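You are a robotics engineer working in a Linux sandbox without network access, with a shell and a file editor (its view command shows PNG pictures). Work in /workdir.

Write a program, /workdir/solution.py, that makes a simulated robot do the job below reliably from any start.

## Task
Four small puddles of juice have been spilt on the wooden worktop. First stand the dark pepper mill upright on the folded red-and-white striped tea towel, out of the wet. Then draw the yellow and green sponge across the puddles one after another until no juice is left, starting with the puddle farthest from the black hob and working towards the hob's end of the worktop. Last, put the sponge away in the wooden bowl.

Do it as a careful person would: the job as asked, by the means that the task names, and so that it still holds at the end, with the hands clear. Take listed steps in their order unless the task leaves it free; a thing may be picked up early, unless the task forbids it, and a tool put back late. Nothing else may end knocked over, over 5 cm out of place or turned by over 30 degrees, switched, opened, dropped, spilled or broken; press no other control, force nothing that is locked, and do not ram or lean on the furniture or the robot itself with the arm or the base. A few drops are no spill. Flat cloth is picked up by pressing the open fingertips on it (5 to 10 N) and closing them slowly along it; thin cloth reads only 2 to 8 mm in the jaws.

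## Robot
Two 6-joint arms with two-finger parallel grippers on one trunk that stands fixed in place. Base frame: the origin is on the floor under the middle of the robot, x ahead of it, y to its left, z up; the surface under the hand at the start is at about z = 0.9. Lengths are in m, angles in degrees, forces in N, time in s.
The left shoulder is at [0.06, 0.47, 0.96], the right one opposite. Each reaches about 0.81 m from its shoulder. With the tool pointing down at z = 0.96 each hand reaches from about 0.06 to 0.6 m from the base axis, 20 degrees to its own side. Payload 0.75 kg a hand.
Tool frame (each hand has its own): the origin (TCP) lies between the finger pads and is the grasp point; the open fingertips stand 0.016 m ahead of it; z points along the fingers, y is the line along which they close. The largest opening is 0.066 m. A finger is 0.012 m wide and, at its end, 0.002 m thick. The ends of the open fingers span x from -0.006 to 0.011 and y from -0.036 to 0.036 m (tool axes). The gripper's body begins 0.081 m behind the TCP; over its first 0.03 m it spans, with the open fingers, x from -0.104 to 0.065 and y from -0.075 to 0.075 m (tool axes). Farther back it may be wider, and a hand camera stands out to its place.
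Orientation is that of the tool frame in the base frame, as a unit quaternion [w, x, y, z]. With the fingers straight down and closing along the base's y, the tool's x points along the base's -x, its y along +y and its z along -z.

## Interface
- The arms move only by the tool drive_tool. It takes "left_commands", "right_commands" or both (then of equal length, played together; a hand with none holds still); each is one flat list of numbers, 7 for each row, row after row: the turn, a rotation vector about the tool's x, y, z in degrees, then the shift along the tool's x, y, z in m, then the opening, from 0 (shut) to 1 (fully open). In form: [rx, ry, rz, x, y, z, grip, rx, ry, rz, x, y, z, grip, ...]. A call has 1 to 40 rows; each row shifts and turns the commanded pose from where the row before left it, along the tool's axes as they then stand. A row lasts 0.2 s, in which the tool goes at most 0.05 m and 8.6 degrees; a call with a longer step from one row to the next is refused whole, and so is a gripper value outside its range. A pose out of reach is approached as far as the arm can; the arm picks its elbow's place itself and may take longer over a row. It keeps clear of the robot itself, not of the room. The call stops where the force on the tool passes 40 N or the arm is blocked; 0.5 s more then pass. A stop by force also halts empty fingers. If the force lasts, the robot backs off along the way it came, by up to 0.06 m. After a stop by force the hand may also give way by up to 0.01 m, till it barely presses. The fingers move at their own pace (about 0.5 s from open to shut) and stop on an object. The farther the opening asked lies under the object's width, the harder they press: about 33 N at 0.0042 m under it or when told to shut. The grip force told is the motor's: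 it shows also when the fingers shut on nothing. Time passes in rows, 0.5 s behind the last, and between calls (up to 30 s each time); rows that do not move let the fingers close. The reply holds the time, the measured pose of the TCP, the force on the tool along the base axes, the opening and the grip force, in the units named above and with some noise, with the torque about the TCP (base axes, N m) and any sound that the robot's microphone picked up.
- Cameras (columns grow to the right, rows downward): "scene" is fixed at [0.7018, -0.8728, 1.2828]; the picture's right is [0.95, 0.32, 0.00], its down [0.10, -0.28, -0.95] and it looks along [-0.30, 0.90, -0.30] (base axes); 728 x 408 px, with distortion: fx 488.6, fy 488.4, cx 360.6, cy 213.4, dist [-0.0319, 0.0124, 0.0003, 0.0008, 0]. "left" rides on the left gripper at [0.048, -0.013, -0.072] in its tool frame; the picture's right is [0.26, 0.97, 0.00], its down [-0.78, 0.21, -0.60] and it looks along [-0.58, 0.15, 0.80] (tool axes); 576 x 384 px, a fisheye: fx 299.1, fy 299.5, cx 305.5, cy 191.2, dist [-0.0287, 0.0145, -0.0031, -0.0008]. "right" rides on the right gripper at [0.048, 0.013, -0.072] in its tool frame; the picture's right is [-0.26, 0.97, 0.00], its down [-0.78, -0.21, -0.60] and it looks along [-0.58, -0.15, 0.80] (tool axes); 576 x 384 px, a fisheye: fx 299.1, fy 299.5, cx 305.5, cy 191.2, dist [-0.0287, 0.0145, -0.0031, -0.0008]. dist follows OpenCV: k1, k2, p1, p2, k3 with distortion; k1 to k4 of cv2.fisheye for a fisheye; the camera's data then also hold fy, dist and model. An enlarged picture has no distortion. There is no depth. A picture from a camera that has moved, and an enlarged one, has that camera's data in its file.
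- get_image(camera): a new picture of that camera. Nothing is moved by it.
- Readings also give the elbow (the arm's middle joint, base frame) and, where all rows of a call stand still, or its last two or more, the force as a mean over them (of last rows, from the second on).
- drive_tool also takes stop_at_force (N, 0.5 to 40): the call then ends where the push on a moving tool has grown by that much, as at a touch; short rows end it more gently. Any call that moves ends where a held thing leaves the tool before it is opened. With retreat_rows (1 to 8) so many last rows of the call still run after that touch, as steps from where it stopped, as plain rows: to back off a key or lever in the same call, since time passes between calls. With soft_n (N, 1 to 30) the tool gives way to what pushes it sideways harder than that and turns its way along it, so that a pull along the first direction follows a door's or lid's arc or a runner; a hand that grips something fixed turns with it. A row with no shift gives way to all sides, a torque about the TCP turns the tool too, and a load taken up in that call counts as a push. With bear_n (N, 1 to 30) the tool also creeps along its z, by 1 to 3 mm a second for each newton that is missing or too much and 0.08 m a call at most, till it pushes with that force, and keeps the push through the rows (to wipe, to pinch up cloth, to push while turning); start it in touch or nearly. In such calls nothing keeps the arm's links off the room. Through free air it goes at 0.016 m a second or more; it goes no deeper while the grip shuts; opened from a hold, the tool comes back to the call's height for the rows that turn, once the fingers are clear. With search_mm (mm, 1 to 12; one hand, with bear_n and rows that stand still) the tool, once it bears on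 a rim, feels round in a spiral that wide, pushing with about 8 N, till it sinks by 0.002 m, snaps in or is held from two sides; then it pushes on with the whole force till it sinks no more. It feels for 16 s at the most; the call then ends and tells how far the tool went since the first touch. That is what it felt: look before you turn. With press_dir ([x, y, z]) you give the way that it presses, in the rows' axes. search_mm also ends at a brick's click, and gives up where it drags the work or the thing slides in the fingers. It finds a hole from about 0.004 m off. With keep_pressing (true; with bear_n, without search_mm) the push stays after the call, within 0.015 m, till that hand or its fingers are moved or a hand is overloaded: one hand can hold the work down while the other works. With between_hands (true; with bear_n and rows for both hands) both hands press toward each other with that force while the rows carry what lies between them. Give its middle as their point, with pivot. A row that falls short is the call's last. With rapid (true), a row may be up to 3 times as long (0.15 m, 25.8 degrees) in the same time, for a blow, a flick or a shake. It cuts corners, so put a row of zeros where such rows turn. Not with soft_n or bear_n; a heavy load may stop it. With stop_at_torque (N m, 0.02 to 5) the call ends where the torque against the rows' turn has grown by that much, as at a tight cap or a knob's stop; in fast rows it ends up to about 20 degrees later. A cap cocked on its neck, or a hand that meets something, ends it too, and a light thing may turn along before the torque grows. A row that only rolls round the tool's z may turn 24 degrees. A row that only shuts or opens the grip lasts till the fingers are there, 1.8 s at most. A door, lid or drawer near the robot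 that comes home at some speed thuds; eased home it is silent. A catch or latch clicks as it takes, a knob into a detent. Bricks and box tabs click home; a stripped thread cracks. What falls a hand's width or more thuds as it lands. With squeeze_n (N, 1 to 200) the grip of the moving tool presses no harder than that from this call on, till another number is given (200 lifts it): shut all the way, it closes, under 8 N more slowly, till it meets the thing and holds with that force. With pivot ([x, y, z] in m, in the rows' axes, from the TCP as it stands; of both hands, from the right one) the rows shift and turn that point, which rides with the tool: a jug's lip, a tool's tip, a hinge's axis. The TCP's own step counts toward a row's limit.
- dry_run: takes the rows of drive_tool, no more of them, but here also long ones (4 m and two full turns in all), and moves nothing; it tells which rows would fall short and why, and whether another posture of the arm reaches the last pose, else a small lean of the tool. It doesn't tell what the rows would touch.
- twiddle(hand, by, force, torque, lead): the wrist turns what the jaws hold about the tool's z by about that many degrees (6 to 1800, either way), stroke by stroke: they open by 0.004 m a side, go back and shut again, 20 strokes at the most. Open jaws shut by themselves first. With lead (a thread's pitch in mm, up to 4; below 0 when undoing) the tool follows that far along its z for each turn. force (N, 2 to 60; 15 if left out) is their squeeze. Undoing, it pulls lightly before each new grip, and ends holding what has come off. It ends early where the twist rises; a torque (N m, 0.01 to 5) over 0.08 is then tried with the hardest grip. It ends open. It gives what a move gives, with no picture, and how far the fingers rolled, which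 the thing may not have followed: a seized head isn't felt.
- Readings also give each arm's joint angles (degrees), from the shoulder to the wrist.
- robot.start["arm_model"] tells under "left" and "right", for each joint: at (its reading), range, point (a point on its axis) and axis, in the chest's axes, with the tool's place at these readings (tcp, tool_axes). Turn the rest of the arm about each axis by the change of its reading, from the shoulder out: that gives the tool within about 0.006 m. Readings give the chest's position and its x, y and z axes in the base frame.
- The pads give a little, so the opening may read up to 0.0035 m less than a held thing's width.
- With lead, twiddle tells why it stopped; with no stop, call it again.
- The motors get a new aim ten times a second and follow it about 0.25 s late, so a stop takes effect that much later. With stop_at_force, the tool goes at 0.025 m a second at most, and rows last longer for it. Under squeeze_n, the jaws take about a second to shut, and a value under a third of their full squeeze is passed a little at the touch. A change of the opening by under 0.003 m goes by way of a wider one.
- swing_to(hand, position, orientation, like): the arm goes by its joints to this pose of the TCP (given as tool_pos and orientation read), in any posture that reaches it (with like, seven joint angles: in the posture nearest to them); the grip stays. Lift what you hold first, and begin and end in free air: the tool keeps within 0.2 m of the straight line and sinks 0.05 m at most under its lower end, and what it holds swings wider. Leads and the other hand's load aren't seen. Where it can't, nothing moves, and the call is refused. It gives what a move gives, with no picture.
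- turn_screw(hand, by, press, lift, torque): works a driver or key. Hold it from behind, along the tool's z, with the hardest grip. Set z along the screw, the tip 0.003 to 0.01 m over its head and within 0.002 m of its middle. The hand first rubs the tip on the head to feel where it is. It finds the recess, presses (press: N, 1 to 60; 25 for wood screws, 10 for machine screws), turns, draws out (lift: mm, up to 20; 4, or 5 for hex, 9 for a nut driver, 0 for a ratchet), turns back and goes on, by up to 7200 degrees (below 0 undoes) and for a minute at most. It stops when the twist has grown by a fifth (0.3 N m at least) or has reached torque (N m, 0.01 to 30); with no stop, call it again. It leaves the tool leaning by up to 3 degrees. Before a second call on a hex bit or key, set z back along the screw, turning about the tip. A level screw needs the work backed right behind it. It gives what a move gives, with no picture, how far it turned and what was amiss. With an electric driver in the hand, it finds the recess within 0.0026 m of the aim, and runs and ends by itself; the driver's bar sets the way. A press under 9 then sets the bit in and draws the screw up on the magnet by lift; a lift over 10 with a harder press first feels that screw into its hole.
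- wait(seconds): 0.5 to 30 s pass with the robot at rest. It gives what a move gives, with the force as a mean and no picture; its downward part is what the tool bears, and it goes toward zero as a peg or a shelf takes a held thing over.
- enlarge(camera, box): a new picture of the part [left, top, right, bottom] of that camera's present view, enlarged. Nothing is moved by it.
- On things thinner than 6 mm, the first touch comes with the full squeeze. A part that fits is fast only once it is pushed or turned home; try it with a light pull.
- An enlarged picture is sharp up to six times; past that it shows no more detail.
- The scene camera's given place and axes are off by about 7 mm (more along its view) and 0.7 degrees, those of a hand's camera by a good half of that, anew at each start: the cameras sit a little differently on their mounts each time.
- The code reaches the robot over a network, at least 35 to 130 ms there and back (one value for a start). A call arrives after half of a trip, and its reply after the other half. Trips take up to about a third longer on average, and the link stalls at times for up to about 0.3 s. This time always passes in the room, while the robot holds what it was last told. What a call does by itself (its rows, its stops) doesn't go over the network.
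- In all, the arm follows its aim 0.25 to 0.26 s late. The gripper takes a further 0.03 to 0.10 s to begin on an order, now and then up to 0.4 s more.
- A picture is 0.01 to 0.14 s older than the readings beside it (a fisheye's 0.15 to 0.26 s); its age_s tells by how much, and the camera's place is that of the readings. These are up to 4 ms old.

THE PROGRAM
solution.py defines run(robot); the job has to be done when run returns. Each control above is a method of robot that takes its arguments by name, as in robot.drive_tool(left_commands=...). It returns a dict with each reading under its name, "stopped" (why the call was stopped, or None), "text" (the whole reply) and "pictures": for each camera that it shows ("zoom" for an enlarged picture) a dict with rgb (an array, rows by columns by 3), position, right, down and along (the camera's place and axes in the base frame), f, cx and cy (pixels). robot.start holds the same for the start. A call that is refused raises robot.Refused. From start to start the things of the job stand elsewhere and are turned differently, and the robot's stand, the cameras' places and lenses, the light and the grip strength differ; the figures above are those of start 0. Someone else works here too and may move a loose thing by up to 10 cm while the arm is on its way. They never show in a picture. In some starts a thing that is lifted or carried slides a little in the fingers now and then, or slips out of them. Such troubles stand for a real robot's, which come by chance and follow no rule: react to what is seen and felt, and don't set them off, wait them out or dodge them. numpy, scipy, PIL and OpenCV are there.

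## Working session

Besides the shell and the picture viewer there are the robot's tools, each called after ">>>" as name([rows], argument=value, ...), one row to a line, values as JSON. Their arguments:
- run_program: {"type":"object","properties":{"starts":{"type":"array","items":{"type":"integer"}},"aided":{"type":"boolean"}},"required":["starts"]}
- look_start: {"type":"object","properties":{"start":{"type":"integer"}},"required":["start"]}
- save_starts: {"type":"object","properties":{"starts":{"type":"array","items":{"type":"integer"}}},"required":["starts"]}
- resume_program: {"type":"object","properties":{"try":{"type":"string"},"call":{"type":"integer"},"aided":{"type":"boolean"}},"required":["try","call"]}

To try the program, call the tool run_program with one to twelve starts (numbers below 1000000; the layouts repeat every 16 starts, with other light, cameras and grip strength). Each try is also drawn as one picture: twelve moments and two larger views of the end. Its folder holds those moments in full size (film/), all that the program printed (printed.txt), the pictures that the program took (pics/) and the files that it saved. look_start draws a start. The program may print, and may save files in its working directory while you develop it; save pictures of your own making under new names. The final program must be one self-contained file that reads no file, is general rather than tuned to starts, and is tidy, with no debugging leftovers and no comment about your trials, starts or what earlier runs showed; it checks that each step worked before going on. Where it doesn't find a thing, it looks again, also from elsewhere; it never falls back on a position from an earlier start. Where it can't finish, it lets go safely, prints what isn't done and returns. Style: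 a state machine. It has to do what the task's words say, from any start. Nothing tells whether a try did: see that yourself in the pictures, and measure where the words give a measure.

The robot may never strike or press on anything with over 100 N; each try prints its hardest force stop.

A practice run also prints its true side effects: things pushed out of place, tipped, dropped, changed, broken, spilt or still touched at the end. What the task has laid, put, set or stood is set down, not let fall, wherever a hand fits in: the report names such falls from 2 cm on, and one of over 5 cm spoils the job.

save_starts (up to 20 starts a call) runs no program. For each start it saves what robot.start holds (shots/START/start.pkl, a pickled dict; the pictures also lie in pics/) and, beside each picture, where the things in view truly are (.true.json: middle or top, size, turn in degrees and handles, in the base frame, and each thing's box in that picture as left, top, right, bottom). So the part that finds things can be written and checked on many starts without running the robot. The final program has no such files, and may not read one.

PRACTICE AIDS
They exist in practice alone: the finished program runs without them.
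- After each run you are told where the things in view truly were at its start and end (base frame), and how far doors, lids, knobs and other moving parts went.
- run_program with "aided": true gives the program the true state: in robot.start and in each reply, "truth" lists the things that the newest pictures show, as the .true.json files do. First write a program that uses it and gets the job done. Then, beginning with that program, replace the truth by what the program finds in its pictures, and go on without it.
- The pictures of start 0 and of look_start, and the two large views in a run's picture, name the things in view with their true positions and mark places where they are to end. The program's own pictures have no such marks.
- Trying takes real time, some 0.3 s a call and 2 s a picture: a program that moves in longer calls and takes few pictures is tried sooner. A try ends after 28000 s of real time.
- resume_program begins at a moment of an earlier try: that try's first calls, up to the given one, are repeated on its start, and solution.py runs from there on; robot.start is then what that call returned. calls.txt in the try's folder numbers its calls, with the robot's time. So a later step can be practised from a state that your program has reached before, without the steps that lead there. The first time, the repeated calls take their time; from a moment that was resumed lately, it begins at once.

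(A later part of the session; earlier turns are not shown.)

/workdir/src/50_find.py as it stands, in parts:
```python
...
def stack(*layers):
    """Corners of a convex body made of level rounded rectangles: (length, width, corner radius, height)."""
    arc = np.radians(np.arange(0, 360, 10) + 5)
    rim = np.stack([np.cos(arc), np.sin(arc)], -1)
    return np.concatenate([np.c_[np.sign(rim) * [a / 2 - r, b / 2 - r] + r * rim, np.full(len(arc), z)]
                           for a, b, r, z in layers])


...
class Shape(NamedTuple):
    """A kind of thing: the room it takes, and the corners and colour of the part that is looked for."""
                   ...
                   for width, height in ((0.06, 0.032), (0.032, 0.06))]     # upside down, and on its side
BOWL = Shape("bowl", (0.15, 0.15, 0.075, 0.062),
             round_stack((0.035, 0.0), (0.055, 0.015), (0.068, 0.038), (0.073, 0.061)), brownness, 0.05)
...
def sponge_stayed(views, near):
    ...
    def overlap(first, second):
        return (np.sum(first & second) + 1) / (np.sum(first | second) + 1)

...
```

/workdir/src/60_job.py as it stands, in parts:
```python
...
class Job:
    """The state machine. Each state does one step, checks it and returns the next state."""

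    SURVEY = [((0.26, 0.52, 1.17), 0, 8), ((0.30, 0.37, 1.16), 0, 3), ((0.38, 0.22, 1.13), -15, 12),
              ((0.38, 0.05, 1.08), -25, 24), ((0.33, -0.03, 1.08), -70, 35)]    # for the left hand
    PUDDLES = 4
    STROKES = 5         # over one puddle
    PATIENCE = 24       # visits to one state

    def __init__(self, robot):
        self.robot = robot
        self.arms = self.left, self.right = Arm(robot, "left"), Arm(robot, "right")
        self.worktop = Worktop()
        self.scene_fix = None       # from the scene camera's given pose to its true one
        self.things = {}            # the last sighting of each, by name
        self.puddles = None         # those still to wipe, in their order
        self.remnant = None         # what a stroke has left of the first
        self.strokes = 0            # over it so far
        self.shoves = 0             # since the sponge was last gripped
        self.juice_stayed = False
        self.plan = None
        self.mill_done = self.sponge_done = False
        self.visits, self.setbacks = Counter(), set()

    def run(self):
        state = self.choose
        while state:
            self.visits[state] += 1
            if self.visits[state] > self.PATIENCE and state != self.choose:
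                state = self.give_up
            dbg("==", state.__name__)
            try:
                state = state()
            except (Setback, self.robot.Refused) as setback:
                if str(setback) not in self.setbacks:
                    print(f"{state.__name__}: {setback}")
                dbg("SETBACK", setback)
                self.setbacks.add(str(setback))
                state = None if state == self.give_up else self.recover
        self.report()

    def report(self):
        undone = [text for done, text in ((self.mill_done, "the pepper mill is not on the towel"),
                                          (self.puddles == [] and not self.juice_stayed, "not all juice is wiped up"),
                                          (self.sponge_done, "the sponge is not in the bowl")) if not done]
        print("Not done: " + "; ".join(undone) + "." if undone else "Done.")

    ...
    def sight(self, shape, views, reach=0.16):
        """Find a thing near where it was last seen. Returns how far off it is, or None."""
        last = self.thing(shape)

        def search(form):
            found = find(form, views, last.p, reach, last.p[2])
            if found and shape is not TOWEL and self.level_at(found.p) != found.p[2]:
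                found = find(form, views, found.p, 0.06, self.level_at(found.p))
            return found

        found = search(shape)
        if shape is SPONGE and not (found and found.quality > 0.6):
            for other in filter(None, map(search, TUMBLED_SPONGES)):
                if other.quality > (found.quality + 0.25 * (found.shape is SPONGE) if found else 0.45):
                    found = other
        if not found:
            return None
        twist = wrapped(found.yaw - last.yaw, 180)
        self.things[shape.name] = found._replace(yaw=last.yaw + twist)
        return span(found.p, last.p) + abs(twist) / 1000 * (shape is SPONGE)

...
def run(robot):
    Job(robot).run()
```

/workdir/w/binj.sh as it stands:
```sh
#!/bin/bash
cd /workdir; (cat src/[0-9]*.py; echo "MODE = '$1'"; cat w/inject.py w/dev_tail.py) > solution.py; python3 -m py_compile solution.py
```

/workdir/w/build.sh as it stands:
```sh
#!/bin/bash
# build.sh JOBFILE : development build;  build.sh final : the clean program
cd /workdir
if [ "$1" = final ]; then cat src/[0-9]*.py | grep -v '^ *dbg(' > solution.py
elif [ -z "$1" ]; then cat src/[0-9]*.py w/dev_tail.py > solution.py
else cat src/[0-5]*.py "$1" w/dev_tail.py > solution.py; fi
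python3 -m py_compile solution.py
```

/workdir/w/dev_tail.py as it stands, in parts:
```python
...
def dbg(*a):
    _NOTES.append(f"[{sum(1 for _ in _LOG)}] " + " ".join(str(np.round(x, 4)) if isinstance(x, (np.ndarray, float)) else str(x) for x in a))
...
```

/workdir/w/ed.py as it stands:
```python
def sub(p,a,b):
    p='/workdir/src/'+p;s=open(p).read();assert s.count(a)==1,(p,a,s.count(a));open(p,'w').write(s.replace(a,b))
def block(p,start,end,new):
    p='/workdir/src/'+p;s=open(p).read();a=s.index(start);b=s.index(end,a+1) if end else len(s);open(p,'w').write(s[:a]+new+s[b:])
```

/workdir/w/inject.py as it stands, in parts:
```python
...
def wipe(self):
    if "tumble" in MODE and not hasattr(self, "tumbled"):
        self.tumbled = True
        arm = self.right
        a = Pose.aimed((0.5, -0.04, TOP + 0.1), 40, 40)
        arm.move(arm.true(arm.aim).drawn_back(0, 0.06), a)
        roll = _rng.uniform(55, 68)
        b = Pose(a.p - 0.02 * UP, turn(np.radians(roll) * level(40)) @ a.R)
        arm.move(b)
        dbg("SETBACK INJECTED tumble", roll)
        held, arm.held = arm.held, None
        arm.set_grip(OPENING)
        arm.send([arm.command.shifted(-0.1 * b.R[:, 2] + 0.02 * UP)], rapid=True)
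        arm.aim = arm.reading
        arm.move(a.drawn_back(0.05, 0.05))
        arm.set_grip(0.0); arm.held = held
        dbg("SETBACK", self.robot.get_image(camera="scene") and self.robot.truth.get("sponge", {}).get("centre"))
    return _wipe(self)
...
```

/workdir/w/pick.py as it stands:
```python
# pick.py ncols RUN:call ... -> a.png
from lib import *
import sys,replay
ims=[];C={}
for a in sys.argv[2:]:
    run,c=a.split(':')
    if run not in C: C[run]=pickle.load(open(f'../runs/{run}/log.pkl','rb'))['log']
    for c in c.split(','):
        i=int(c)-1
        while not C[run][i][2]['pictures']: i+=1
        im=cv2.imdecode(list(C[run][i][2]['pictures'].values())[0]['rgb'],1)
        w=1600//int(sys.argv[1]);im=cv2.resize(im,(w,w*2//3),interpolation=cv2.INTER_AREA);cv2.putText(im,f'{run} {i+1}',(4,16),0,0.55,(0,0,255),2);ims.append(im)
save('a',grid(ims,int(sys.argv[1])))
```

```bash
cd /workdir/w; cat > /tmp/p.py <<'E'
from ed import *
block('50_find.py','TUMBLED_SPONGES','BOWL = Shape','''TUMBLED_SPONGES = [Shape("sponge", (length, width, 0.008, height),       # upside down, on its side, on its end
                         stack((length, width, 0.006, 0.002), (length, width, 0.006, height)), green_or_yellow)
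                   for length, width, height in ((0.09, 0.06, 0.032), (0.09, 0.032, 0.06), (0.06, 0.032, 0.09))]
''')
block('60_job.py','    def run(self):','    def report','''    def run(self):
        state = self.choose
        while state:
            self.visits[state] += state != self.choose
            if self.visits[state] > self.PATIENCE or max(self.setbacks.values(), default=0) > self.RETRIES:
                state = self.give_up
            dbg("==", state.__name__)
            try:
                state = state()
            except (Setback, self.robot.Refused) as setback:
                if str(setback) not in self.setbacks:
                    print(f"{state.__name__}: {setback}")
                dbg("SETBACK", setback)
                self.setbacks[str(setback)] += 1
                state = None if state == self.give_up else self.recover
        self.report()

''')
sub('60_job.py','Counter(), set()','Counter(), Counter()')
sub('60_job.py','''    PATIENCE = 24       # visits to one state
''','''    RETRIES = 7         # after one and the same setback
    PATIENCE = 24       # visits to one state
''')
E
PYTHONPATH=. python3 /tmp/p.py; sed -i 's/roll = _rng.uniform(55, 68)/roll = 62.6583/' inject.py; ./binj.sh "tumble nomill"
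```

```text
(no output)
```

>>> run_program(starts=[1010], aided=true)

```text
start 1010: the program ran to its end; ended at 469 s after 202 calls; force stops 0; side effects: none; picture: runs/039_start1010/film.png
truly, at the start (base frame, m): pepper mill middle [0.582, 0.272, 0.937], turned -40.0 degrees; folded tea towel middle [0.314, 0.436, 0.908], turned 119.0 degrees; sponge middle [0.534, 0.118, 0.916]; wooden bowl middle [0.508, -0.27, 0.931], turned 150.0 degrees; kitchen scale tare button middle [0.534, -0.525, 0.919], slid to -0.0 (shut 0.0, open 0.002); head of the pepper mill middle [0.582, 0.272, 1.004], turned to 0.0 degrees (shut 0.0, open 360.0); tied bunch of rosemary middle [0.659, 0.323, 1.055], turned -89.0 degrees; kitchen scale middle [0.62, -0.47, 0.909], turned -90.0 degrees; ramekin middle [0.57, -0.66, 0.923], turned -90.0 degrees
truly, at the end (base frame, m): pepper mill middle [0.582, 0.272, 0.937], turned -40.0 degrees; folded tea towel middle [0.314, 0.436, 0.908], turned 119.0 degrees; sponge middle [0.501, -0.301, 0.94]; wooden bowl middle [0.509, -0.299, 0.931], turned 155.0 degrees; kitchen scale tare button middle [0.534, -0.525, 0.919], slid to -0.0 (shut 0.0, open 0.002); head of the pepper mill middle [0.582, 0.272, 1.004], turned to 0.0 degrees (shut 0.0, open 360.0); top of the pepper mill middle [0.582, 0.272, 0.972], turned -40.0 degrees; ramekin middle [0.57, -0.66, 0.923], turned -90.0 degrees; kitchen scale middle [0.62, -0.47, 0.909], turned -90.0 degrees
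truly, parts that move: kitchen scale tare button slides from 0 (shut) to 2 (open) mm: -0 at the start, -0 to -0 on the way, -0 at the end; head of the pepper mill turns from 0 (shut) to 360 (open) degrees: 0 at the start, 0 to 0 on the way, 0 at the end; right double base unit door turns from 0 (shut) to 108 (open) degrees: 0 at the start, 0 to 0 on the way, 0 at the end
wipe: the sponge slipped out of the fingers
Done.
```

```bash
cd /workdir; w/brief.sh 039 | cut -c1-1200
```

```text
#### 039_start1010: wipe: the sponge slipped out of the fingers|Done.|
2:SURVEY2 mill.72 towel.5 s.91 bowl.82 27:A_SP plan2.769r s.89 30:SHOVE_SP s.89 s.97 40:A_SP plan0.203r s.88 42:GRIP_SP s.85 dz-0.4 took0.0446/6.2 53:WIPE !INJECTED tumble 62.6583 ![0.47, -0.06, 1.002] !the s slipped out of the fi 63:RECOVER s.0 s.97 s.36 s.17 68:A_SP plan2.264r s.0 s.51 s.27 s.27 70:SHOVE_SP s.0 s.24 s.18 s.06 s.0 s.95 s.38 s.17 76:A_SP plan2.254r s.0 s.55 s.28 s.27 78:SHOVE_SP s.0 s.31 s.19 s.08 s.0 s.96 s.39 s.17 84:A_SP plan2.263r s.0 s.99 s.49 s.39 86:SHOVE_SP s.0 s.39 s.2 s.1 s.0 s.85 s.33 s.15 92:A_SP plan2.247r s.0 s.5 s.24 s.25 94:SHOVE_SP s.0 s.58 s.2 s.11 s.0 s.82 s.35 s.34 104:A_SP plan0.448r s.0 s.85 s.44 s.48 106:GRIP_SP s.0 s.9 s.19 s.17 dz1.07 took0.0441/6.3 W[0,0] W[0,0] W[0,0] W[0,0] 169:STOW_SP bowl.89 bowl.94 ov0.5 ov0.5 ov0.857 198:CHECK_SP bowl.57 green4684 202:<LAMBDA> cpu205.9
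```

```bash
cd /workdir/w; cat > /tmp/p.py <<'E'
from ed import *
sub('50_find.py','return (np.sum(first & second) + 1) / (np.sum(first | second) + 1)','return (np.sum(first & second) + 40) / (np.sum(first | second) + 40)')
E
PYTHONPATH=. python3 /tmp/p.py; ./build.sh
```

```text
(no output)
```

>>> run_program(starts=[208,209,210,211,212,213,214,215])

```text
start 208: the program ran to its end; ended at 300 s after 161 calls; force stops 0; side effects: none; picture: runs/040_start208/film.png
truly, at the start (base frame, m): pepper mill middle [0.632, 0.222, 0.937], turned -40.0 degrees; folded tea towel middle [0.445, 0.328, 0.908], turned -1.0 degrees; sponge middle [0.632, -0.012, 0.916]; wooden bowl middle [0.581, -0.324, 0.931], turned -74.0 degrees
truly, at the end (base frame, m): pepper mill middle [0.452, 0.324, 0.954], turned -37.0 degrees; folded tea towel middle [0.445, 0.328, 0.908], turned 0.0 degrees; sponge middle [0.578, -0.324, 0.937]; wooden bowl middle [0.581, -0.324, 0.931], turned -74.0 degrees; head of the pepper mill middle [0.452, 0.324, 1.021], turned to -0.0 degrees (shut 0.0, open 360.0); kitchen scale tare button middle [0.584, -0.575, 0.919], slid to -0.0 (shut 0.0, open 0.002)
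truly, parts that move: head of the pepper mill turns from 0 (shut) to 360 (open) degrees: 0 at the start, 0 to 0 on the way, -0 at the end; kitchen scale tare button slides from 0 (shut) to 2 (open) mm: -0 at the start, -0 to -0 on the way, -0 at the end; right double base unit door turns from 0 (shut) to 108 (open) degrees: 0 at the start, 0 to 0 on the way, 0 at the end
Done.

start 209: the program ran to its end; ended at 305 s after 161 calls; force stops 0; side effects: none; picture: runs/040_start209/film.png
truly, at the start (base frame, m): pepper mill middle [0.632, 0.172, 0.937], turned -40.0 degrees; folded tea towel middle [0.466, 0.298, 0.908], turned -144.0 degrees; sponge middle [0.607, -0.064, 0.916]; wooden bowl middle [0.625, -0.279, 0.931], turned 102.0 degrees
truly, at the end (base frame, m): pepper mill middle [0.472, 0.296, 0.954], turned -36.0 degrees; folded tea towel middle [0.466, 0.298, 0.908], turned -144.0 degrees; sponge middle [0.621, -0.284, 0.939]; wooden bowl middle [0.625, -0.279, 0.931], turned 102.0 degrees; head of the pepper mill middle [0.472, 0.296, 1.021], turned to 0.0 degrees (shut 0.0, open 360.0); top of the pepper mill middle [0.472, 0.296, 0.989], turned -36.0 degrees; kitchen scale tare button middle [0.584, -0.625, 0.919], slid to -0.0 (shut 0.0, open 0.002)
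truly, parts that move: kitchen scale tare button slides from 0 (shut) to 2 (open) mm: -0 at the start, -0 to -0 on the way, -0 at the end; head of the pepper mill turns from 0 (shut) to 360 (open) degrees: 0 at the start, 0 to 0 on the way, 0 at the end; right double base unit door turns from 0 (shut) to 108 (open) degrees: 0 at the start, 0 to 0 on the way, 0 at the end
Done.

start 210: the program ran to its end; ended at 343 s after 182 calls; force stops 0; side effects: none; picture: runs/040_start210/film.png
truly, at the start (base frame, m): pepper mill middle [0.582, 0.272, 0.937], turned -40.0 degrees; folded tea towel middle [0.314, 0.436, 0.908], turned 119.0 degrees; sponge middle [0.534, 0.118, 0.916]; wooden bowl middle [0.508, -0.27, 0.931], turned 150.0 degrees; kitchen scale tare button middle [0.534, -0.525, 0.919], slid to -0.0 (shut 0.0, open 0.002); kitchen scale middle [0.62, -0.47, 0.909], turned -90.0 degrees; ramekin middle [0.57, -0.66, 0.923], turned -90.0 degrees
truly, at the end (base frame, m): pepper mill middle [0.316, 0.443, 0.954], turned -5.0 degrees; folded tea towel middle [0.314, 0.436, 0.908], turned 119.0 degrees; sponge middle [0.503, -0.273, 0.939]; wooden bowl middle [0.508, -0.27, 0.931], turned 150.0 degrees; head of the pepper mill middle [0.316, 0.443, 1.021], turned to 4.8 degrees (shut 0.0, open 360.0); kitchen scale tare button middle [0.534, -0.525, 0.919], slid to -0.0 (shut 0.0, open 0.002); ramekin middle [0.57, -0.66, 0.923], turned -90.0 degrees; kitchen scale middle [0.62, -0.47, 0.909], turned -90.0 degrees
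truly, parts that move: kitchen scale tare button slides from 0 (shut) to 2 (open) mm: -0 at the start, -0 to -0 on the way, -0 at the end; head of the pepper mill turns from 0 (shut) to 360 (open) degrees: 0 at the start, 0 to 4.8 on the way, 4.8 at the end; right double base unit door turns from 0 (shut) to 108 (open) degrees: 0 at the start, 0 to 0 on the way, 0 at the end
Done.

start 211: the program ran to its end; ended at 322 s after 173 calls; force stops 0; side effects: none; picture: runs/040_start211/film.png
truly, at the start (base frame, m): pepper mill middle [0.582, 0.122, 0.937], turned -40.0 degrees; folded tea towel middle [0.386, 0.285, 0.908], turned -151.0 degrees; sponge middle [0.581, -0.177, 0.916]; wooden bowl middle [0.566, -0.352, 0.931], turned -98.0 degrees; head of the pepper mill middle [0.582, 0.122, 1.004], turned to 0.0 degrees (shut 0.0, open 360.0); top of the pepper mill middle [0.582, 0.122, 0.972], turned -40.0 degrees
truly, at the end (base frame, m): pepper mill middle [0.39, 0.281, 0.954], turned -36.0 degrees; folded tea towel middle [0.386, 0.285, 0.908], turned -151.0 degrees; sponge middle [0.56, -0.349, 0.94]; wooden bowl middle [0.566, -0.352, 0.931], turned -98.0 degrees; head of the pepper mill middle [0.39, 0.281, 1.021], turned to 0.0 degrees (shut 0.0, open 360.0); kitchen scale tare button middle [0.534, -0.675, 0.919], slid to -0.0 (shut 0.0, open 0.002)
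truly, parts that move: head of the pepper mill turns from 0 (shut) to 360 (open) degrees: 0 at the start, 0 to 0 on the way, 0 at the end; kitchen scale tare button slides from 0 (shut) to 2 (open) mm: -0 at the start, -0 to -0 on the way, -0 at the end; right double base unit door turns from 0 (shut) to 108 (open) degrees: 0 at the start, 0 to 0 on the way, 0 at the end
Done.

start 212: the program ran to its end; ended at 338 s after 178 calls; force stops 0; side effects: none; picture: runs/040_start212/film.png
truly, at the start (base frame, m): pepper mill middle [0.582, 0.272, 0.937], turned -40.0 degrees; folded tea towel middle [0.395, 0.482, 0.908], turned 166.0 degrees; sponge middle [0.596, -0.048, 0.916]; wooden bowl middle [0.572, -0.246, 0.931], turned -86.0 degrees
truly, at the end (base frame, m): pepper mill middle [0.384, 0.483, 0.954], turned -17.0 degrees; folded tea towel middle [0.395, 0.482, 0.908], turned 166.0 degrees; sponge middle [0.569, -0.248, 0.938]; wooden bowl middle [0.572, -0.246, 0.931], turned -86.0 degrees; head of the pepper mill middle [0.384, 0.483, 1.021], turned to 0.0 degrees (shut 0.0, open 360.0); top of the pepper mill middle [0.384, 0.483, 0.989], turned -17.0 degrees; kitchen scale tare button middle [0.534, -0.525, 0.919], slid to -0.0 (shut 0.0, open 0.002); ramekin middle [0.57, -0.66, 0.923], turned -90.0 degrees
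truly, parts that move: head of the pepper mill turns from 0 (shut) to 360 (open) degrees: 0 at the start, 0 to 0 on the way, 0 at the end; kitchen scale tare button slides from 0 (shut) to 2 (open) mm: -0 at the start, -0 to -0 on the way, -0 at the end; right double base unit door turns from 0 (shut) to 108 (open) degrees: 0 at the start, 0 to 0 on the way, 0 at the end
Done.

start 213: the program ran to its end; ended at 303 s after 167 calls; force stops 0; side effects: none; picture: runs/040_start213/film.png
truly, at the start (base frame, m): pepper mill middle [0.582, 0.222, 0.937], turned -40.0 degrees; folded tea towel middle [0.403, 0.397, 0.908], turned 19.0 degrees; sponge middle [0.551, 0.038, 0.916]; wooden bowl middle [0.509, -0.316, 0.931], turned 139.0 degrees
truly, at the end (base frame, m): pepper mill middle [0.396, 0.389, 0.954], turned -29.0 degrees; folded tea towel middle [0.403, 0.397, 0.908], turned 19.0 degrees; sponge middle [0.503, -0.302, 0.945]; wooden bowl middle [0.509, -0.316, 0.931], turned 139.0 degrees; head of the pepper mill middle [0.396, 0.389, 1.021], turned to -0.0 degrees (shut 0.0, open 360.0); kitchen scale tare button middle [0.534, -0.575, 0.919], slid to -0.0 (shut 0.0, open 0.002); kitchen scale middle [0.62, -0.52, 0.909], turned -90.0 degrees; ramekin middle [0.57, -0.71, 0.923], turned -90.0 degrees
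truly, parts that move: head of the pepper mill turns from 0 (shut) to 360 (open) degrees: 0 at the start, 0 to 0 on the way, -0 at the end; kitchen scale tare button slides from 0 (shut) to 2 (open) mm: -0 at the start, -0 to -0 on the way, -0 at the end; right double base unit door turns from 0 (shut) to 108 (open) degrees: 0 at the start, 0 to 0 on the way, 0 at the end
Done.

start 214: the program ran to its end; ended at 349 s after 183 calls; force stops 0; side effects: none; picture: runs/040_start214/film.png
truly, at the start (base frame, m): pepper mill middle [0.632, 0.172, 0.937], turned -40.0 degrees; folded tea towel middle [0.355, 0.323, 0.908], turned -15.0 degrees; sponge middle [0.64, 0.052, 0.916]; wooden bowl middle [0.618, -0.358, 0.931], turned -89.0 degrees
truly, at the end (base frame, m): pepper mill middle [0.348, 0.32, 0.954], turned -42.0 degrees; folded tea towel middle [0.355, 0.323, 0.908], turned -15.0 degrees; sponge middle [0.616, -0.36, 0.937]; wooden bowl middle [0.618, -0.358, 0.931], turned -89.0 degrees; head of the pepper mill middle [0.348, 0.32, 1.021], turned to -0.3 degrees (shut 0.0, open 360.0); kitchen scale tare button middle [0.584, -0.625, 0.919], slid to -0.0 (shut 0.0, open 0.002)
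truly, parts that move: kitchen scale tare button slides from 0 (shut) to 2 (open) mm: -0 at the start, -0 to -0 on the way, -0 at the end; head of the pepper mill turns from 0 (shut) to 360 (open) degrees: 0 at the start, -0.3 to 0.2 on the way, -0.3 at the end; right double base unit door turns from 0 (shut) to 108 (open) degrees: 0 at the start, 0 to 0 on the way, 0 at the end; top drawer slides from 0 (shut) to 495 (open) mm: 0 at the start, 0 to 0 on the way, 0 at the end
Done.

start 215: the program ran to its end; ended at 334 s after 171 calls; force stops 0; side effects: none; picture: runs/040_start215/film.png
truly, at the start (base frame, m): pepper mill middle [0.582, 0.222, 0.937], turned -40.0 degrees; folded tea towel middle [0.423, 0.383, 0.908], turned 159.0 degrees; sponge middle [0.577, -0.051, 0.916]; wooden bowl middle [0.585, -0.23, 0.931], turned -90.0 degrees
truly, at the end (base frame, m): pepper mill middle [0.419, 0.382, 0.954], turned -28.0 degrees; folded tea towel middle [0.423, 0.383, 0.908], turned 159.0 degrees; sponge middle [0.577, -0.227, 0.94]; wooden bowl middle [0.585, -0.23, 0.931], turned -90.0 degrees; head of the pepper mill middle [0.419, 0.382, 1.021], turned to -0.7 degrees (shut 0.0, open 360.0); kitchen scale tare button middle [0.534, -0.575, 0.919], slid to -0.0 (shut 0.0, open 0.002); kitchen scale middle [0.62, -0.52, 0.909], turned -90.0 degrees; ramekin middle [0.57, -0.71, 0.923], turned -90.0 degrees
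truly, parts that move: head of the pepper mill turns from 0 (shut) to 360 (open) degrees: 0 at the start, -0.7 to 0 on the way, -0.7 at the end; kitchen scale tare button slides from 0 (shut) to 2 (open) mm: -0 at the start, -0 to -0 on the way, -0 at the end; right double base unit door turns from 0 (shut) to 108 (open) degrees: 0 at the start, 0 to 0 on the way, 0 at the end
Done.
```

```bash
cd /workdir; w/brief.sh 040 | cut -c1-700
```

```text
#### 040_start208: Done.|
2:SURVEY mill.65 towel.59 s.8 bowl.76 27:A_MILL mill.53 30:GRIP_MILL mill.93 dz-1.5 took0.0553/33.0 36:CARRY_MILL towel.67 60:PLACE_MILL 72:CHECK_MILL towel.38 mill.65 75:A_SP plan0.773r sq1.0 78:GRIP_SP s.93 dz-0.4 took0.0458/5.8 W[0,0] W[0,0] W[0,0] W[0,None] 134:STOW_SP bowl.79 bowl.91 ov0.965 151:CHECK_SP bowl.69 green6192 155:INSPECT towel.4 mill.6 159:FINISH cpu100.2
#### 040_start209: Done.|
2:SURVEY mill.69 towel.45 s.88 bowl.7 27:A_MILL mill.49 30:GRIP_MILL mill.9 dz0.06 took0.0558/30.9 38:CARRY_MILL towel.65 62:PLACE_MILL 74:CHECK_MILL towel.42 mill.68 77:A_SP plan0.368r s.97 80:GRIP_SP s.93 dz0.60 took0.0514/5.1 W[0,0] W[0,0] W[0,0] W[0,None] 134:STOW_SP bowl.65 bowl.65 ov0.955 151:CHECK_SP bowl.54 green7588 155:INSPECT towel.39 mill.68 159:FINISH cpu102.9
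#### 040_start210: Done.|
2:SURVEY mill.74 towel.64 s.92 bowl.83 27:A_MILL mill.75 30:GRIP_MILL mill.53 dz0.69 took0.0564/20.9 36:CARRY_MILL SLID28/1.8 towel.69 70:PLACE_MILL 80:CHECK_MILL towel.42 mill.69 83:A_SP plan2.794r s.95 86:SHOVE_SP s.9 s.95 96:A_SP plan0.244r s.78 98:GRIP_SP s.88 dz0.68 took0.0437/7.3 W[0,0] W[0,0] W[0,0] W[0,0] 156:STOW_SP bowl.86 bowl.9 ov0.975 172:CHECK_SP bowl.58 green7584 176:INSPECT towel.32 mill.71 180:FINISH cpu114.9
#### 040_start211: Done.|
2:SURVEY mill.71 towel.57 s.86 bowl.75 27:A_MILL mill.55 30:GRIP_MILL mill.97 dz-1.5 took0.0564/32.5 36:CARRY_MILL towel.69 64:PLACE_MILL 76:CHECK_MILL towel.44 mill.68 79:A_SP plan1.239r s.8 82:SHOVE_SP s.96 s.81 92:A_SP plan0.066r s.86 94:GRIP_SP s.84 dz0.22 took0.0492/5.9 W[0,0] W[0,0] W[0,0] W[0,None] 148:STOW_SP bowl.8 bowl.83 ov0.926 164:CHECK_SP bowl.49 green2772 168:INSPECT towel.43 mill.64 172:FINISH cpu109.6
#### 040_start212: Done.|
2:SURVEY mill.72 towel.41 s.94 bowl.76 27:A_MILL mill.65 30:GRIP_MILL mill.89 dz-0.9 took0.0557/33.6 36:CARRY_MILL towel.42 66:PLACE_MILL 78:CHECK_MILL towel.24 mill.65 81:A_SP plan1.945r sq1.0 84:SHOVE_SP s.98 sq1.0 94:A_SP plan0.361r s.99 96:GRIP_SP s.95 dz-0.1 took0.0473/5.5 W[0,0] W[0,0] W[0,0] W[0,0] 152:STOW_SP bowl.73 bowl.83 ov0.969 168:CHECK_SP bowl.6 green7116 173:INSPECT towel.29 mill.69 177:FINISH cpu117.6
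#### 040_start213: Done.|
2:SURVEY mill.76 towel.6 s.9 bowl.83 27:A_MILL mill.57 30:GRIP_MILL mill.94 dz-0.6 took0.0555/27.3 37:CARRY_MILL towel.6 65:PLACE_MILL 78:CHECK_MILL towel.32 mill.63 81:A_SP plan0.480r s.93 84:GRIP_SP s.93 dz-0.9 took0.0443/7.0 W[0,0] W[0,0] W[0,0] W[0,None] 140:STOW_SP bowl.93 bowl.96 ov0.761 ov0.901 158:CHECK_SP bowl.4 green6344 162:INSPECT towel.37 mill.69 166:FINISH cpu100.2
#### 040_start214: Done.|
2:SURVEY mill.72 towel.54 s.98 bowl.8 27:A_MILL mill.64 30:GRIP_MILL mill.94 dz-1.0 took0.0554/33.3 36:CARRY_MILL SLID5/1.7 towel.58 72:PLACE_MILL 83:CHECK_MILL towel.37 mill.68 86:A_SP plan2.506l s.88 89:SHOVE_SP s.93 sq1.0 99:A_SP plan0.449r s.96 102:GRIP_SP s.96 dz0.69 took0.0493/5.7 W[0,0] W[0,0] W[0,0] W[0,0] 156:STOW_SP bowl.9 bowl.87 ov0.984 173:CHECK_SP bowl.66 green6096 177:INSPECT towel.4 mill.73 181:FINISH cpu117.5
#### 040_start215: Done.|
2:SURVEY mill.67 towel.63 s.94 bowl.8 27:A_MILL mill.72 30:GRIP_MILL mill.92 dz-1.1 took0.0556/20.0 36:CARRY_MILL SLID40/1.6 towel.58 62:PLACE_MILL 74:CHECK_MILL towel.33 mill.63 77:A_SP plan1.239r s.98 80:SHOVE_SP s.99 s.97 90:A_SP plan0.608r s.97 92:GRIP_SP s.96 dz1.96 took0.0471/7.7 W[0,0] W[0,None] W[0,None] W[0,0] 146:STOW_SP bowl.88 bowl.88 ov0.933 162:CHECK_SP bowl.6 green5032 166:INSPECT towel.42 mill.67 170:FINISH cpu112.7
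```

View /workdir/runs/040_start213/film.png

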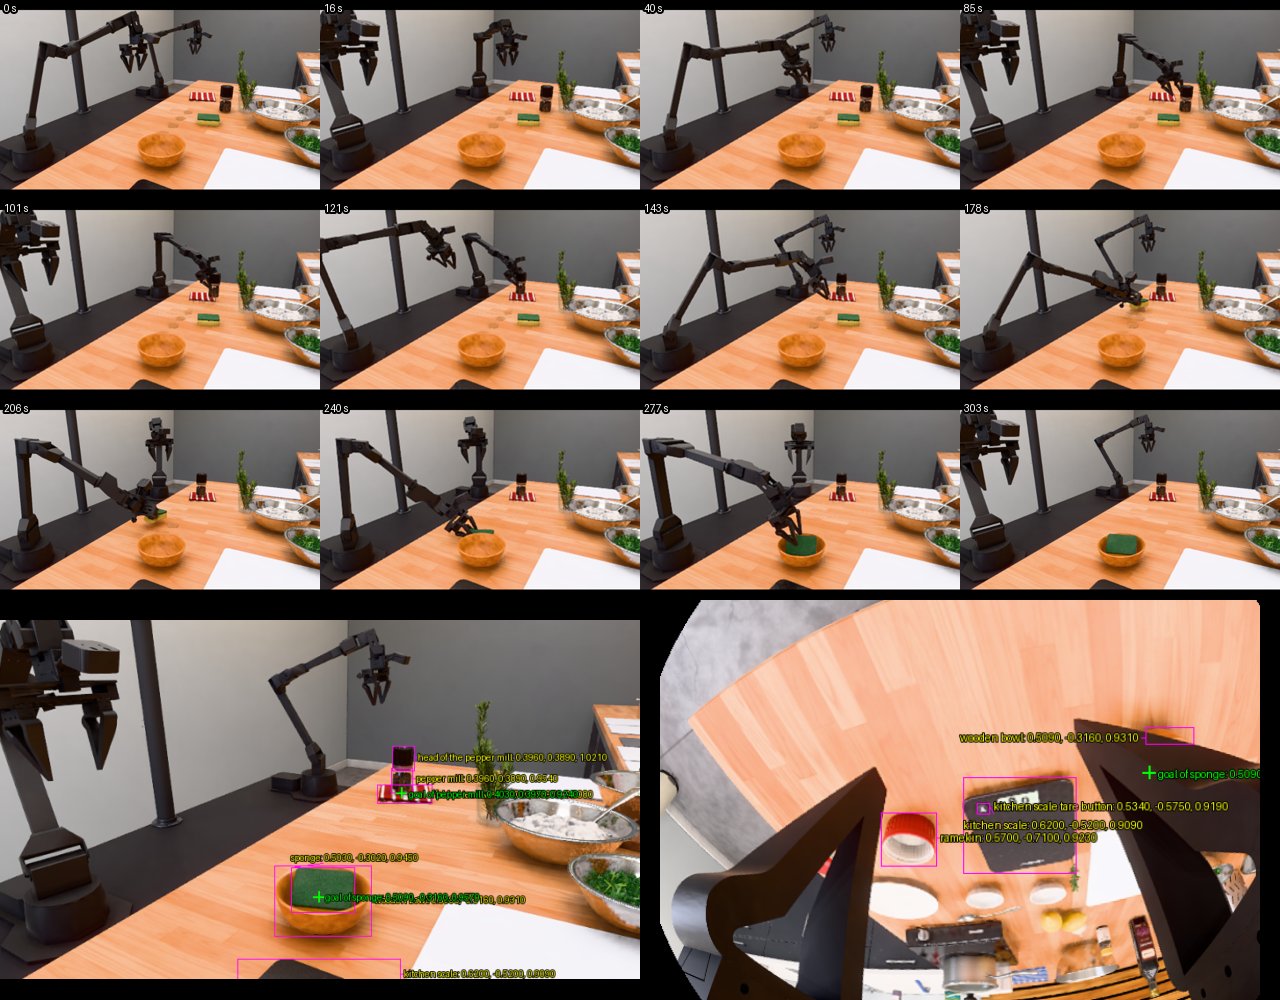

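```bash
cd /workdir/w; ls ../runs/040_start213/film; python3 pick.py 4 040_start213:154,156,158,162 040_start211:162,164,167,168
```

```text
00_0s.png
01_16s.png
02_40s.png
03_85s.png
04_101s.png
05_121s.png
06_143s.png
07_178s.png
08_206s.png
09_240s.png
10_277s.png
11_303s.png
```

View /workdir/w/a.png

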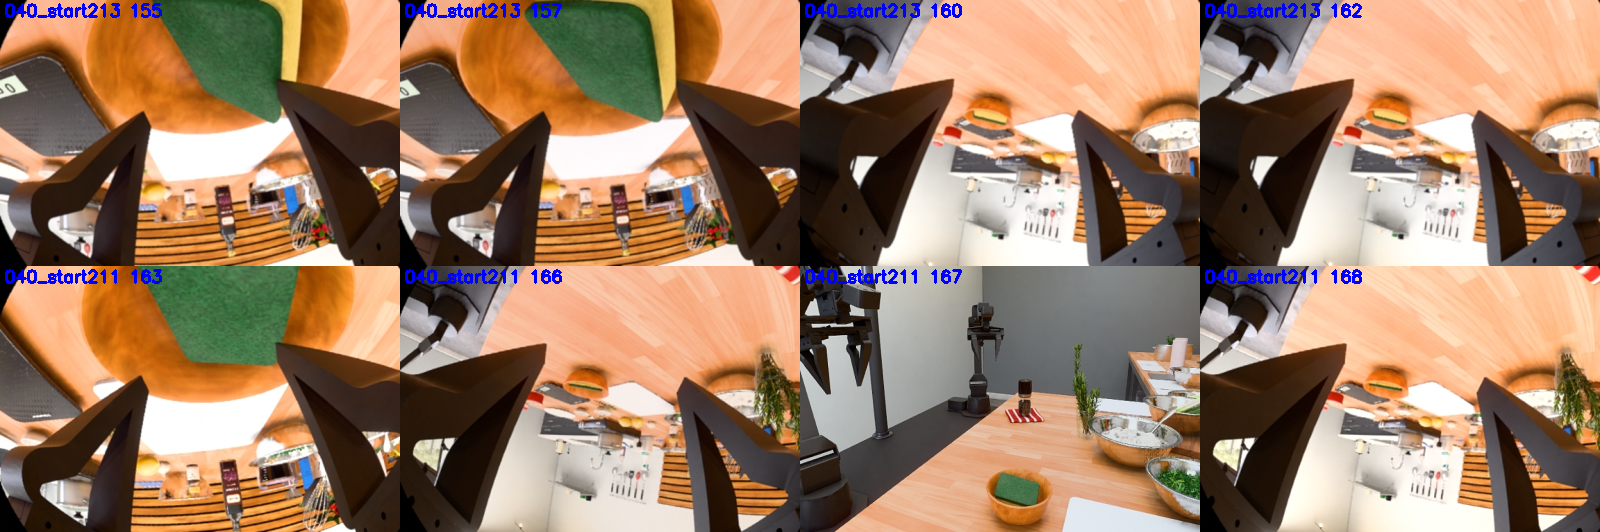

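```bash
cd /workdir; ls; ls src w; wc -l src/*; cat src/00_head* src/10_geometry* src/20_view*
```

```text
__pycache__
pics
runs
shots
solution.py
src
start0
w
src:
00_head.py
10_geometry.py
20_view.py
30_worktop.py
40_arm.py
50_find.py
55_plan.py
60_job.py

w:
a.png
b.png
binj.sh
brief.sh
build.sh
calls.py
common.py
dev_tail.py
ed.py
entry.py
es.sh
fr.py
fr2.py
h0.png
h1.png
inject.py
job.py
job1.py
job2.py
job3.py
job_e.py
job_survey.py
juice.pkl
juice2.pkl
kin.py
lib.py
m0.png
m1.png
m2.png
m3.png
milltruth.pkl
pick.py
poses0.pkl
poses1.pkl
poses4.pkl
poses5.pkl
r1.txt
r4.txt
r5.txt
reg.py
replay.py
sheet.py
t.py
t_205.py
t_b.py
t_d.py
t_drop.py
t_e.py
t_exp.py
t_exp2.py
t_exp3.py
t_find.py
t_g.py
t_g2.py
t_h.py
t_h2.py
t_inhand.py
t_j.py
t_j2.py
t_k.py
t_m.py
t_m2.py
t_m3.py
t_moved.py
t_o.py
t_side.py
t_sway.py
t_wet.py
t_y.py
t_z.py
tips.py
tips2.py
track.py
zooms.py
   20 src/00_head.py
  134 src/10_geometry.py
  119 src/20_view.py
  127 src/30_worktop.py
  333 src/40_arm.py
  275 src/50_find.py
  174 src/55_plan.py
  461 src/60_job.py
 1643 total
"""Stand the pepper mill on the tea towel, wipe up the juice and put the sponge in the bowl."""
from collections import Counter
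from contextlib import suppress
from functools import cached_property
from itertools import combinations, product
from typing import Callable, NamedTuple

import cv2
import numpy as np
from scipy.ndimage import binary_fill_holes
from scipy.optimize import least_squares
from scipy.spatial import KDTree
from scipy.spatial.transform import Rotation

UP = np.array([0.0, 0.0, 1.0])
TOP = 0.9                                       # height of the worktop
WORK_CENTRE, WORK_REACH = (0.5, 0.0), (0.35, 0.66)  # the part of it that the arms can get at

ROW_TIME, OPENING = 0.2, 0.066

# ---------------------------------------------------------------- geometry

def unit(v):
    return v / np.linalg.norm(v, axis=-1, keepdims=True)


def level(angle):
    """The level unit vector with that heading (degrees)."""
    return np.array([np.cos(np.radians(angle)), np.sin(np.radians(angle)), 0.0])


def heading_of(v):
    return float(np.degrees(np.arctan2(v[1], v[0])))


def wrapped(angle, period=360.0):
    return (angle + period / 2) % period - period / 2


def span(a, b):
    """The level distance between two points."""
    return float(np.hypot(a[0] - b[0], a[1] - b[1]))


def at_height(point, z):
    return np.array([point[0], point[1], z], float)


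def turn(vector):
    return Rotation.from_rotvec(vector).as_matrix()


def turn_of(matrix):
    return Rotation.from_matrix(matrix).as_rotvec()


class Pose(NamedTuple):
    p: np.ndarray
    R: np.ndarray

    @staticmethod
    def aimed(point, heading, tilt):
        """A tool pose: jaws level, fingers leaning by tilt from straight down toward heading."""
        axes = Rotation.from_euler("ZY", [heading, 180 - tilt], degrees=True).as_matrix()
        return Pose(np.array(point, float), axes)

    @property
    def heading(self):
        return heading_of(np.cross(self.R[:, 1], UP))

    @property
    def tilt(self):
        return float(np.degrees(np.arctan2(self.R[:, 2] @ level(self.heading), -self.R[2, 2])))

    def drawn_back(self, back, up):
        return self.shifted(up * UP - back * level(self.heading))

    def __matmul__(self, other):
        return Pose(self.p + self.R @ other.p, self.R @ other.R)

    def inverse(self):
        return Pose(-self.R.T @ self.p, self.R.T)

    def place(self, points):
        return np.asarray(points, float) @ self.R.T + self.p

    def local(self, points):
        return (points - self.p) @ self.R

    def shifted(self, shift):
        return Pose(self.p + shift, self.R)

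    def toward(self, other, share):
        return Pose(self.p + share * (other.p - self.p),
                    self.R @ turn(share * turn_of(self.R.T @ other.R)))

    def apart(self, other):
        """Distance (m) and angle (degrees) to another pose."""
        angle = np.degrees(np.linalg.norm(turn_of(self.R.T @ other.R)))
        return float(np.linalg.norm(other.p - self.p)), float(angle)


class Chain:
    """An arm with a turning base, shoulder, elbow and a three-joint wrist."""

    def __init__(self, model, chest):
        points = np.array(model["point"], float)
        self.shoulder = points[1] + chest
        self.upper = np.linalg.norm(points[3] - points[1])
        self.fore = np.linalg.norm(points[5] - points[3])
        self.hand = np.linalg.norm(model["tcp"] - points[5])

    def wrist(self, pose):
        return pose.p - self.hand * pose.R[:, 2]

    def stretch(self, pose):
        return float(np.linalg.norm(self.wrist(pose) - self.shoulder))

    def drawn_in(self, pose, stretch):
        """The pose, moved toward the shoulder if it stretches the arm farther than this."""
        return pose.shifted(max(self.stretch(pose) - stretch, 0) * unit(self.shoulder - self.wrist(pose)))

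    def posture(self, pose):
        """Angles (rad), axes and pivots of the six joints that give this tool pose."""
        wrist = self.wrist(pose)
        line = wrist - self.shoulder
        a, b = self.upper, self.fore
        c = np.clip(np.linalg.norm(line), 0.02, a + b - 1e-6)
        yaw = np.arctan2(line[1], line[0])
        out = level(np.degrees(yaw))
        across = np.cross(UP, out)
        rise = np.arctan2(line[2], line @ out) + np.arccos((a * a + c * c - b * b) / (2 * a * c))
        elbow = self.shoulder + a * (np.cos(rise) * out + np.sin(rise) * UP)
        forearm, fingers = unit(wrist - elbow), pose.R[:, 2]
        hinge = unit(np.cross(forearm, fingers))

        def about(axis, u, v):
            return np.arctan2(np.cross(u, v) @ axis, u @ v)

        angles = np.array([yaw, np.pi / 2 - rise, np.arccos((c * c - a * a - b * b) / (2 * a * b)),
                           about(forearm, across, hinge), about(hinge, forearm, fingers),
                           about(fingers, hinge, pose.R[:, 1])])
        axes = np.array([UP, across, across, forearm, hinge, fingers])
        return angles, axes, np.array([self.shoulder, self.shoulder, elbow, wrist, wrist, wrist])

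    def bent(self, pose, change, posture=None):
        """The tool pose after the joints have turned by change (rad)."""
        _, axes, pivots = posture or self.posture(pose)
        p, R = pose
        for step, pivot in zip(turn(axes * change[:, None])[::-1], pivots[::-1]):
            p, R = pivot + step @ (p - pivot), step @ R
        return Pose(p, R)


# ---------------------------------------------------------------- pictures

class View:
    """A picture with its lens and the camera's pose, as given and as corrected."""

    def __init__(self, picture):
        self.rgb = np.ascontiguousarray(picture["rgb"])
        u, _, v = np.linalg.svd(np.array([picture[k] for k in ("right", "down", "along")], float).T)
        self.given = self.pose = Pose(np.array(picture["position"], float), u @ v)
        self.focal = np.array([picture["f"], picture.get("fy", picture["f"])])
        self.centre = np.array([picture["cx"], picture["cy"]])
        self.fisheye = picture.get("model") == "fisheye"
        self.dist = np.array(picture.get("dist", [0.0] * 5), float)
        self.blind = np.zeros(self.rgb.shape[:2], bool)
        smooth = cv2.GaussianBlur(self.rgb.astype(np.float32), (0, 0), 0.8) + 1.0
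        self.red, self.green, self.blue = cv2.split(smooth)

    def lens(self, points):
        """Pixels of points given in the camera's frame; far outside for those it cannot see."""
        x, y, z = np.moveaxis(points, -1, 0)
        k = self.dist
        if self.fisheye:
            radius = np.hypot(x, y) + 1e-9
            angle = np.arctan2(radius, z)
            t = angle * angle
            scale = angle * (1 + t * (k[0] + t * (k[1] + t * (k[2] + t * k[3])))) / radius
            x, y, seen = x * scale, y * scale, angle < 1.3
        else:
            depth = np.maximum(z, 1e-3)
            x, y = x / depth, y / depth
            seen = (z > 1e-3) & (x * x + y * y < 2)
            t = np.minimum(x * x + y * y, 2)
            scale = 1 + t * (k[0] + t * (k[1] + t * k[4]))
            x, y = (x * scale + 2 * k[2] * x * y + k[3] * (t + 2 * x * x),
                    y * scale + 2 * k[3] * x * y + k[2] * (t + 2 * y * y))
        return np.where(seen[..., None], np.stack([x, y], -1) * self.focal + self.centre, -1e3)

    def pixels(self, points):
        return self.lens(self.pose.local(points))

    def sample(self, image, points, outside=0.0):
        """Values of an image of this picture's size at the pixels of points (rows x columns x 3)."""
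        where = self.pixels(points).astype(np.float32)
        parts = [cv2.remap(image.astype(np.float32), where[i:i + 30000], None, cv2.INTER_LINEAR,
                           borderMode=cv2.BORDER_CONSTANT, borderValue=outside)
                 for i in range(0, len(where), 30000)]
        return np.concatenate(parts)

    def sees(self, points):
        return self.sample(~self.blind, points) > 0.99

    def hide(self, points, radii):
        """Disregard what lies behind these balls."""
        mask = self.blind.astype(np.uint8)
        sizes = radii / np.linalg.norm(points - self.pose.p, axis=1) * self.focal[0]
        for (u, v), size in zip(self.pixels(points).tolist(), sizes):
            cv2.circle(mask, (round(u), round(v)), int(min(size, 400)), 1, -1)
        self.blind = mask > 0

    def cover(self, corners):
        """Disregard what lies behind this convex body."""
        pixels = self.pixels(corners)
        pixels = pixels[pixels[:, 0] > -1e3].astype(np.int32)
        if len(pixels) > 2:
            self.blind = cv2.fillConvexPoly(self.blind.astype(np.uint8), cv2.convexHull(pixels), 1) > 0

    def box(self, point, radius):
        """The part of the picture that shows this much around a point."""
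        rows, columns = self.blind.shape
        half = radius / np.linalg.norm(point - self.pose.p) * self.focal[0] * np.array([1, rows / columns])
        half = np.minimum(half, [columns / 2, rows / 2])
        middle = np.clip(self.pixels(point), half, [columns, rows] - half)
        return np.r_[middle - half, middle + half].astype(int).tolist()

    def wood(self):
        r, g, b = self.red, self.green, self.blue
        return (r > 110) & (g > 0.5 * r) & ((g < 0.97 * r) | (r > 250)) & (b < g - 4) & (b > 0.25 * r) & ~self.blind

    @cached_property
    def tones(self):
        """Log of red, green and blue over those of the wood, which takes out light and colour cast."""
        wood = self.wood()
        if wood.sum() < 500:
            wood = ~self.blind
        paleness = 1 + max(np.median(self.blue[wood]) - 148, 0) / 60    # over-exposure washes the colours out
        return [paleness * np.log(channel / np.median(channel[wood])) for channel in (self.red, self.green, self.blue)]


def blur(image, sigma):
    return cv2.GaussianBlur(image.astype(np.float32), (0, 0), sigma)


def disc(radius):
    return cv2.getStructuringElement(cv2.MORPH_ELLIPSE, (2 * radius + 1, 2 * radius + 1))


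def grown(mask, radius):
    return cv2.dilate(mask.astype(np.uint8), disc(radius)) > 0


def shrunk(mask, radius):
    return cv2.erode(mask.astype(np.uint8), disc(radius)) > 0


def blobs(mask, least):
    """The connected parts of a mask with at least so many pixels, the largest first."""
    count, labels, stats, _ = cv2.connectedComponentsWithStats(mask.astype(np.uint8))
    order = sorted(range(1, count), key=lambda i: -stats[i, cv2.CC_STAT_AREA])
    return [labels == i for i in order if stats[i, cv2.CC_STAT_AREA] >= least]


def plane(centre, reach, step, z):
    """A square grid of points on a level plane."""
    half_x, half_y = np.broadcast_to(reach, 2)
    x, y = np.meshgrid(centre[0] + np.arange(-half_x, half_x + step / 2, step),
                       centre[1] + np.arange(-half_y, half_y + step / 2, step), indexing="ij")
    return np.stack([x, y, np.full_like(x, z)], -1)
```

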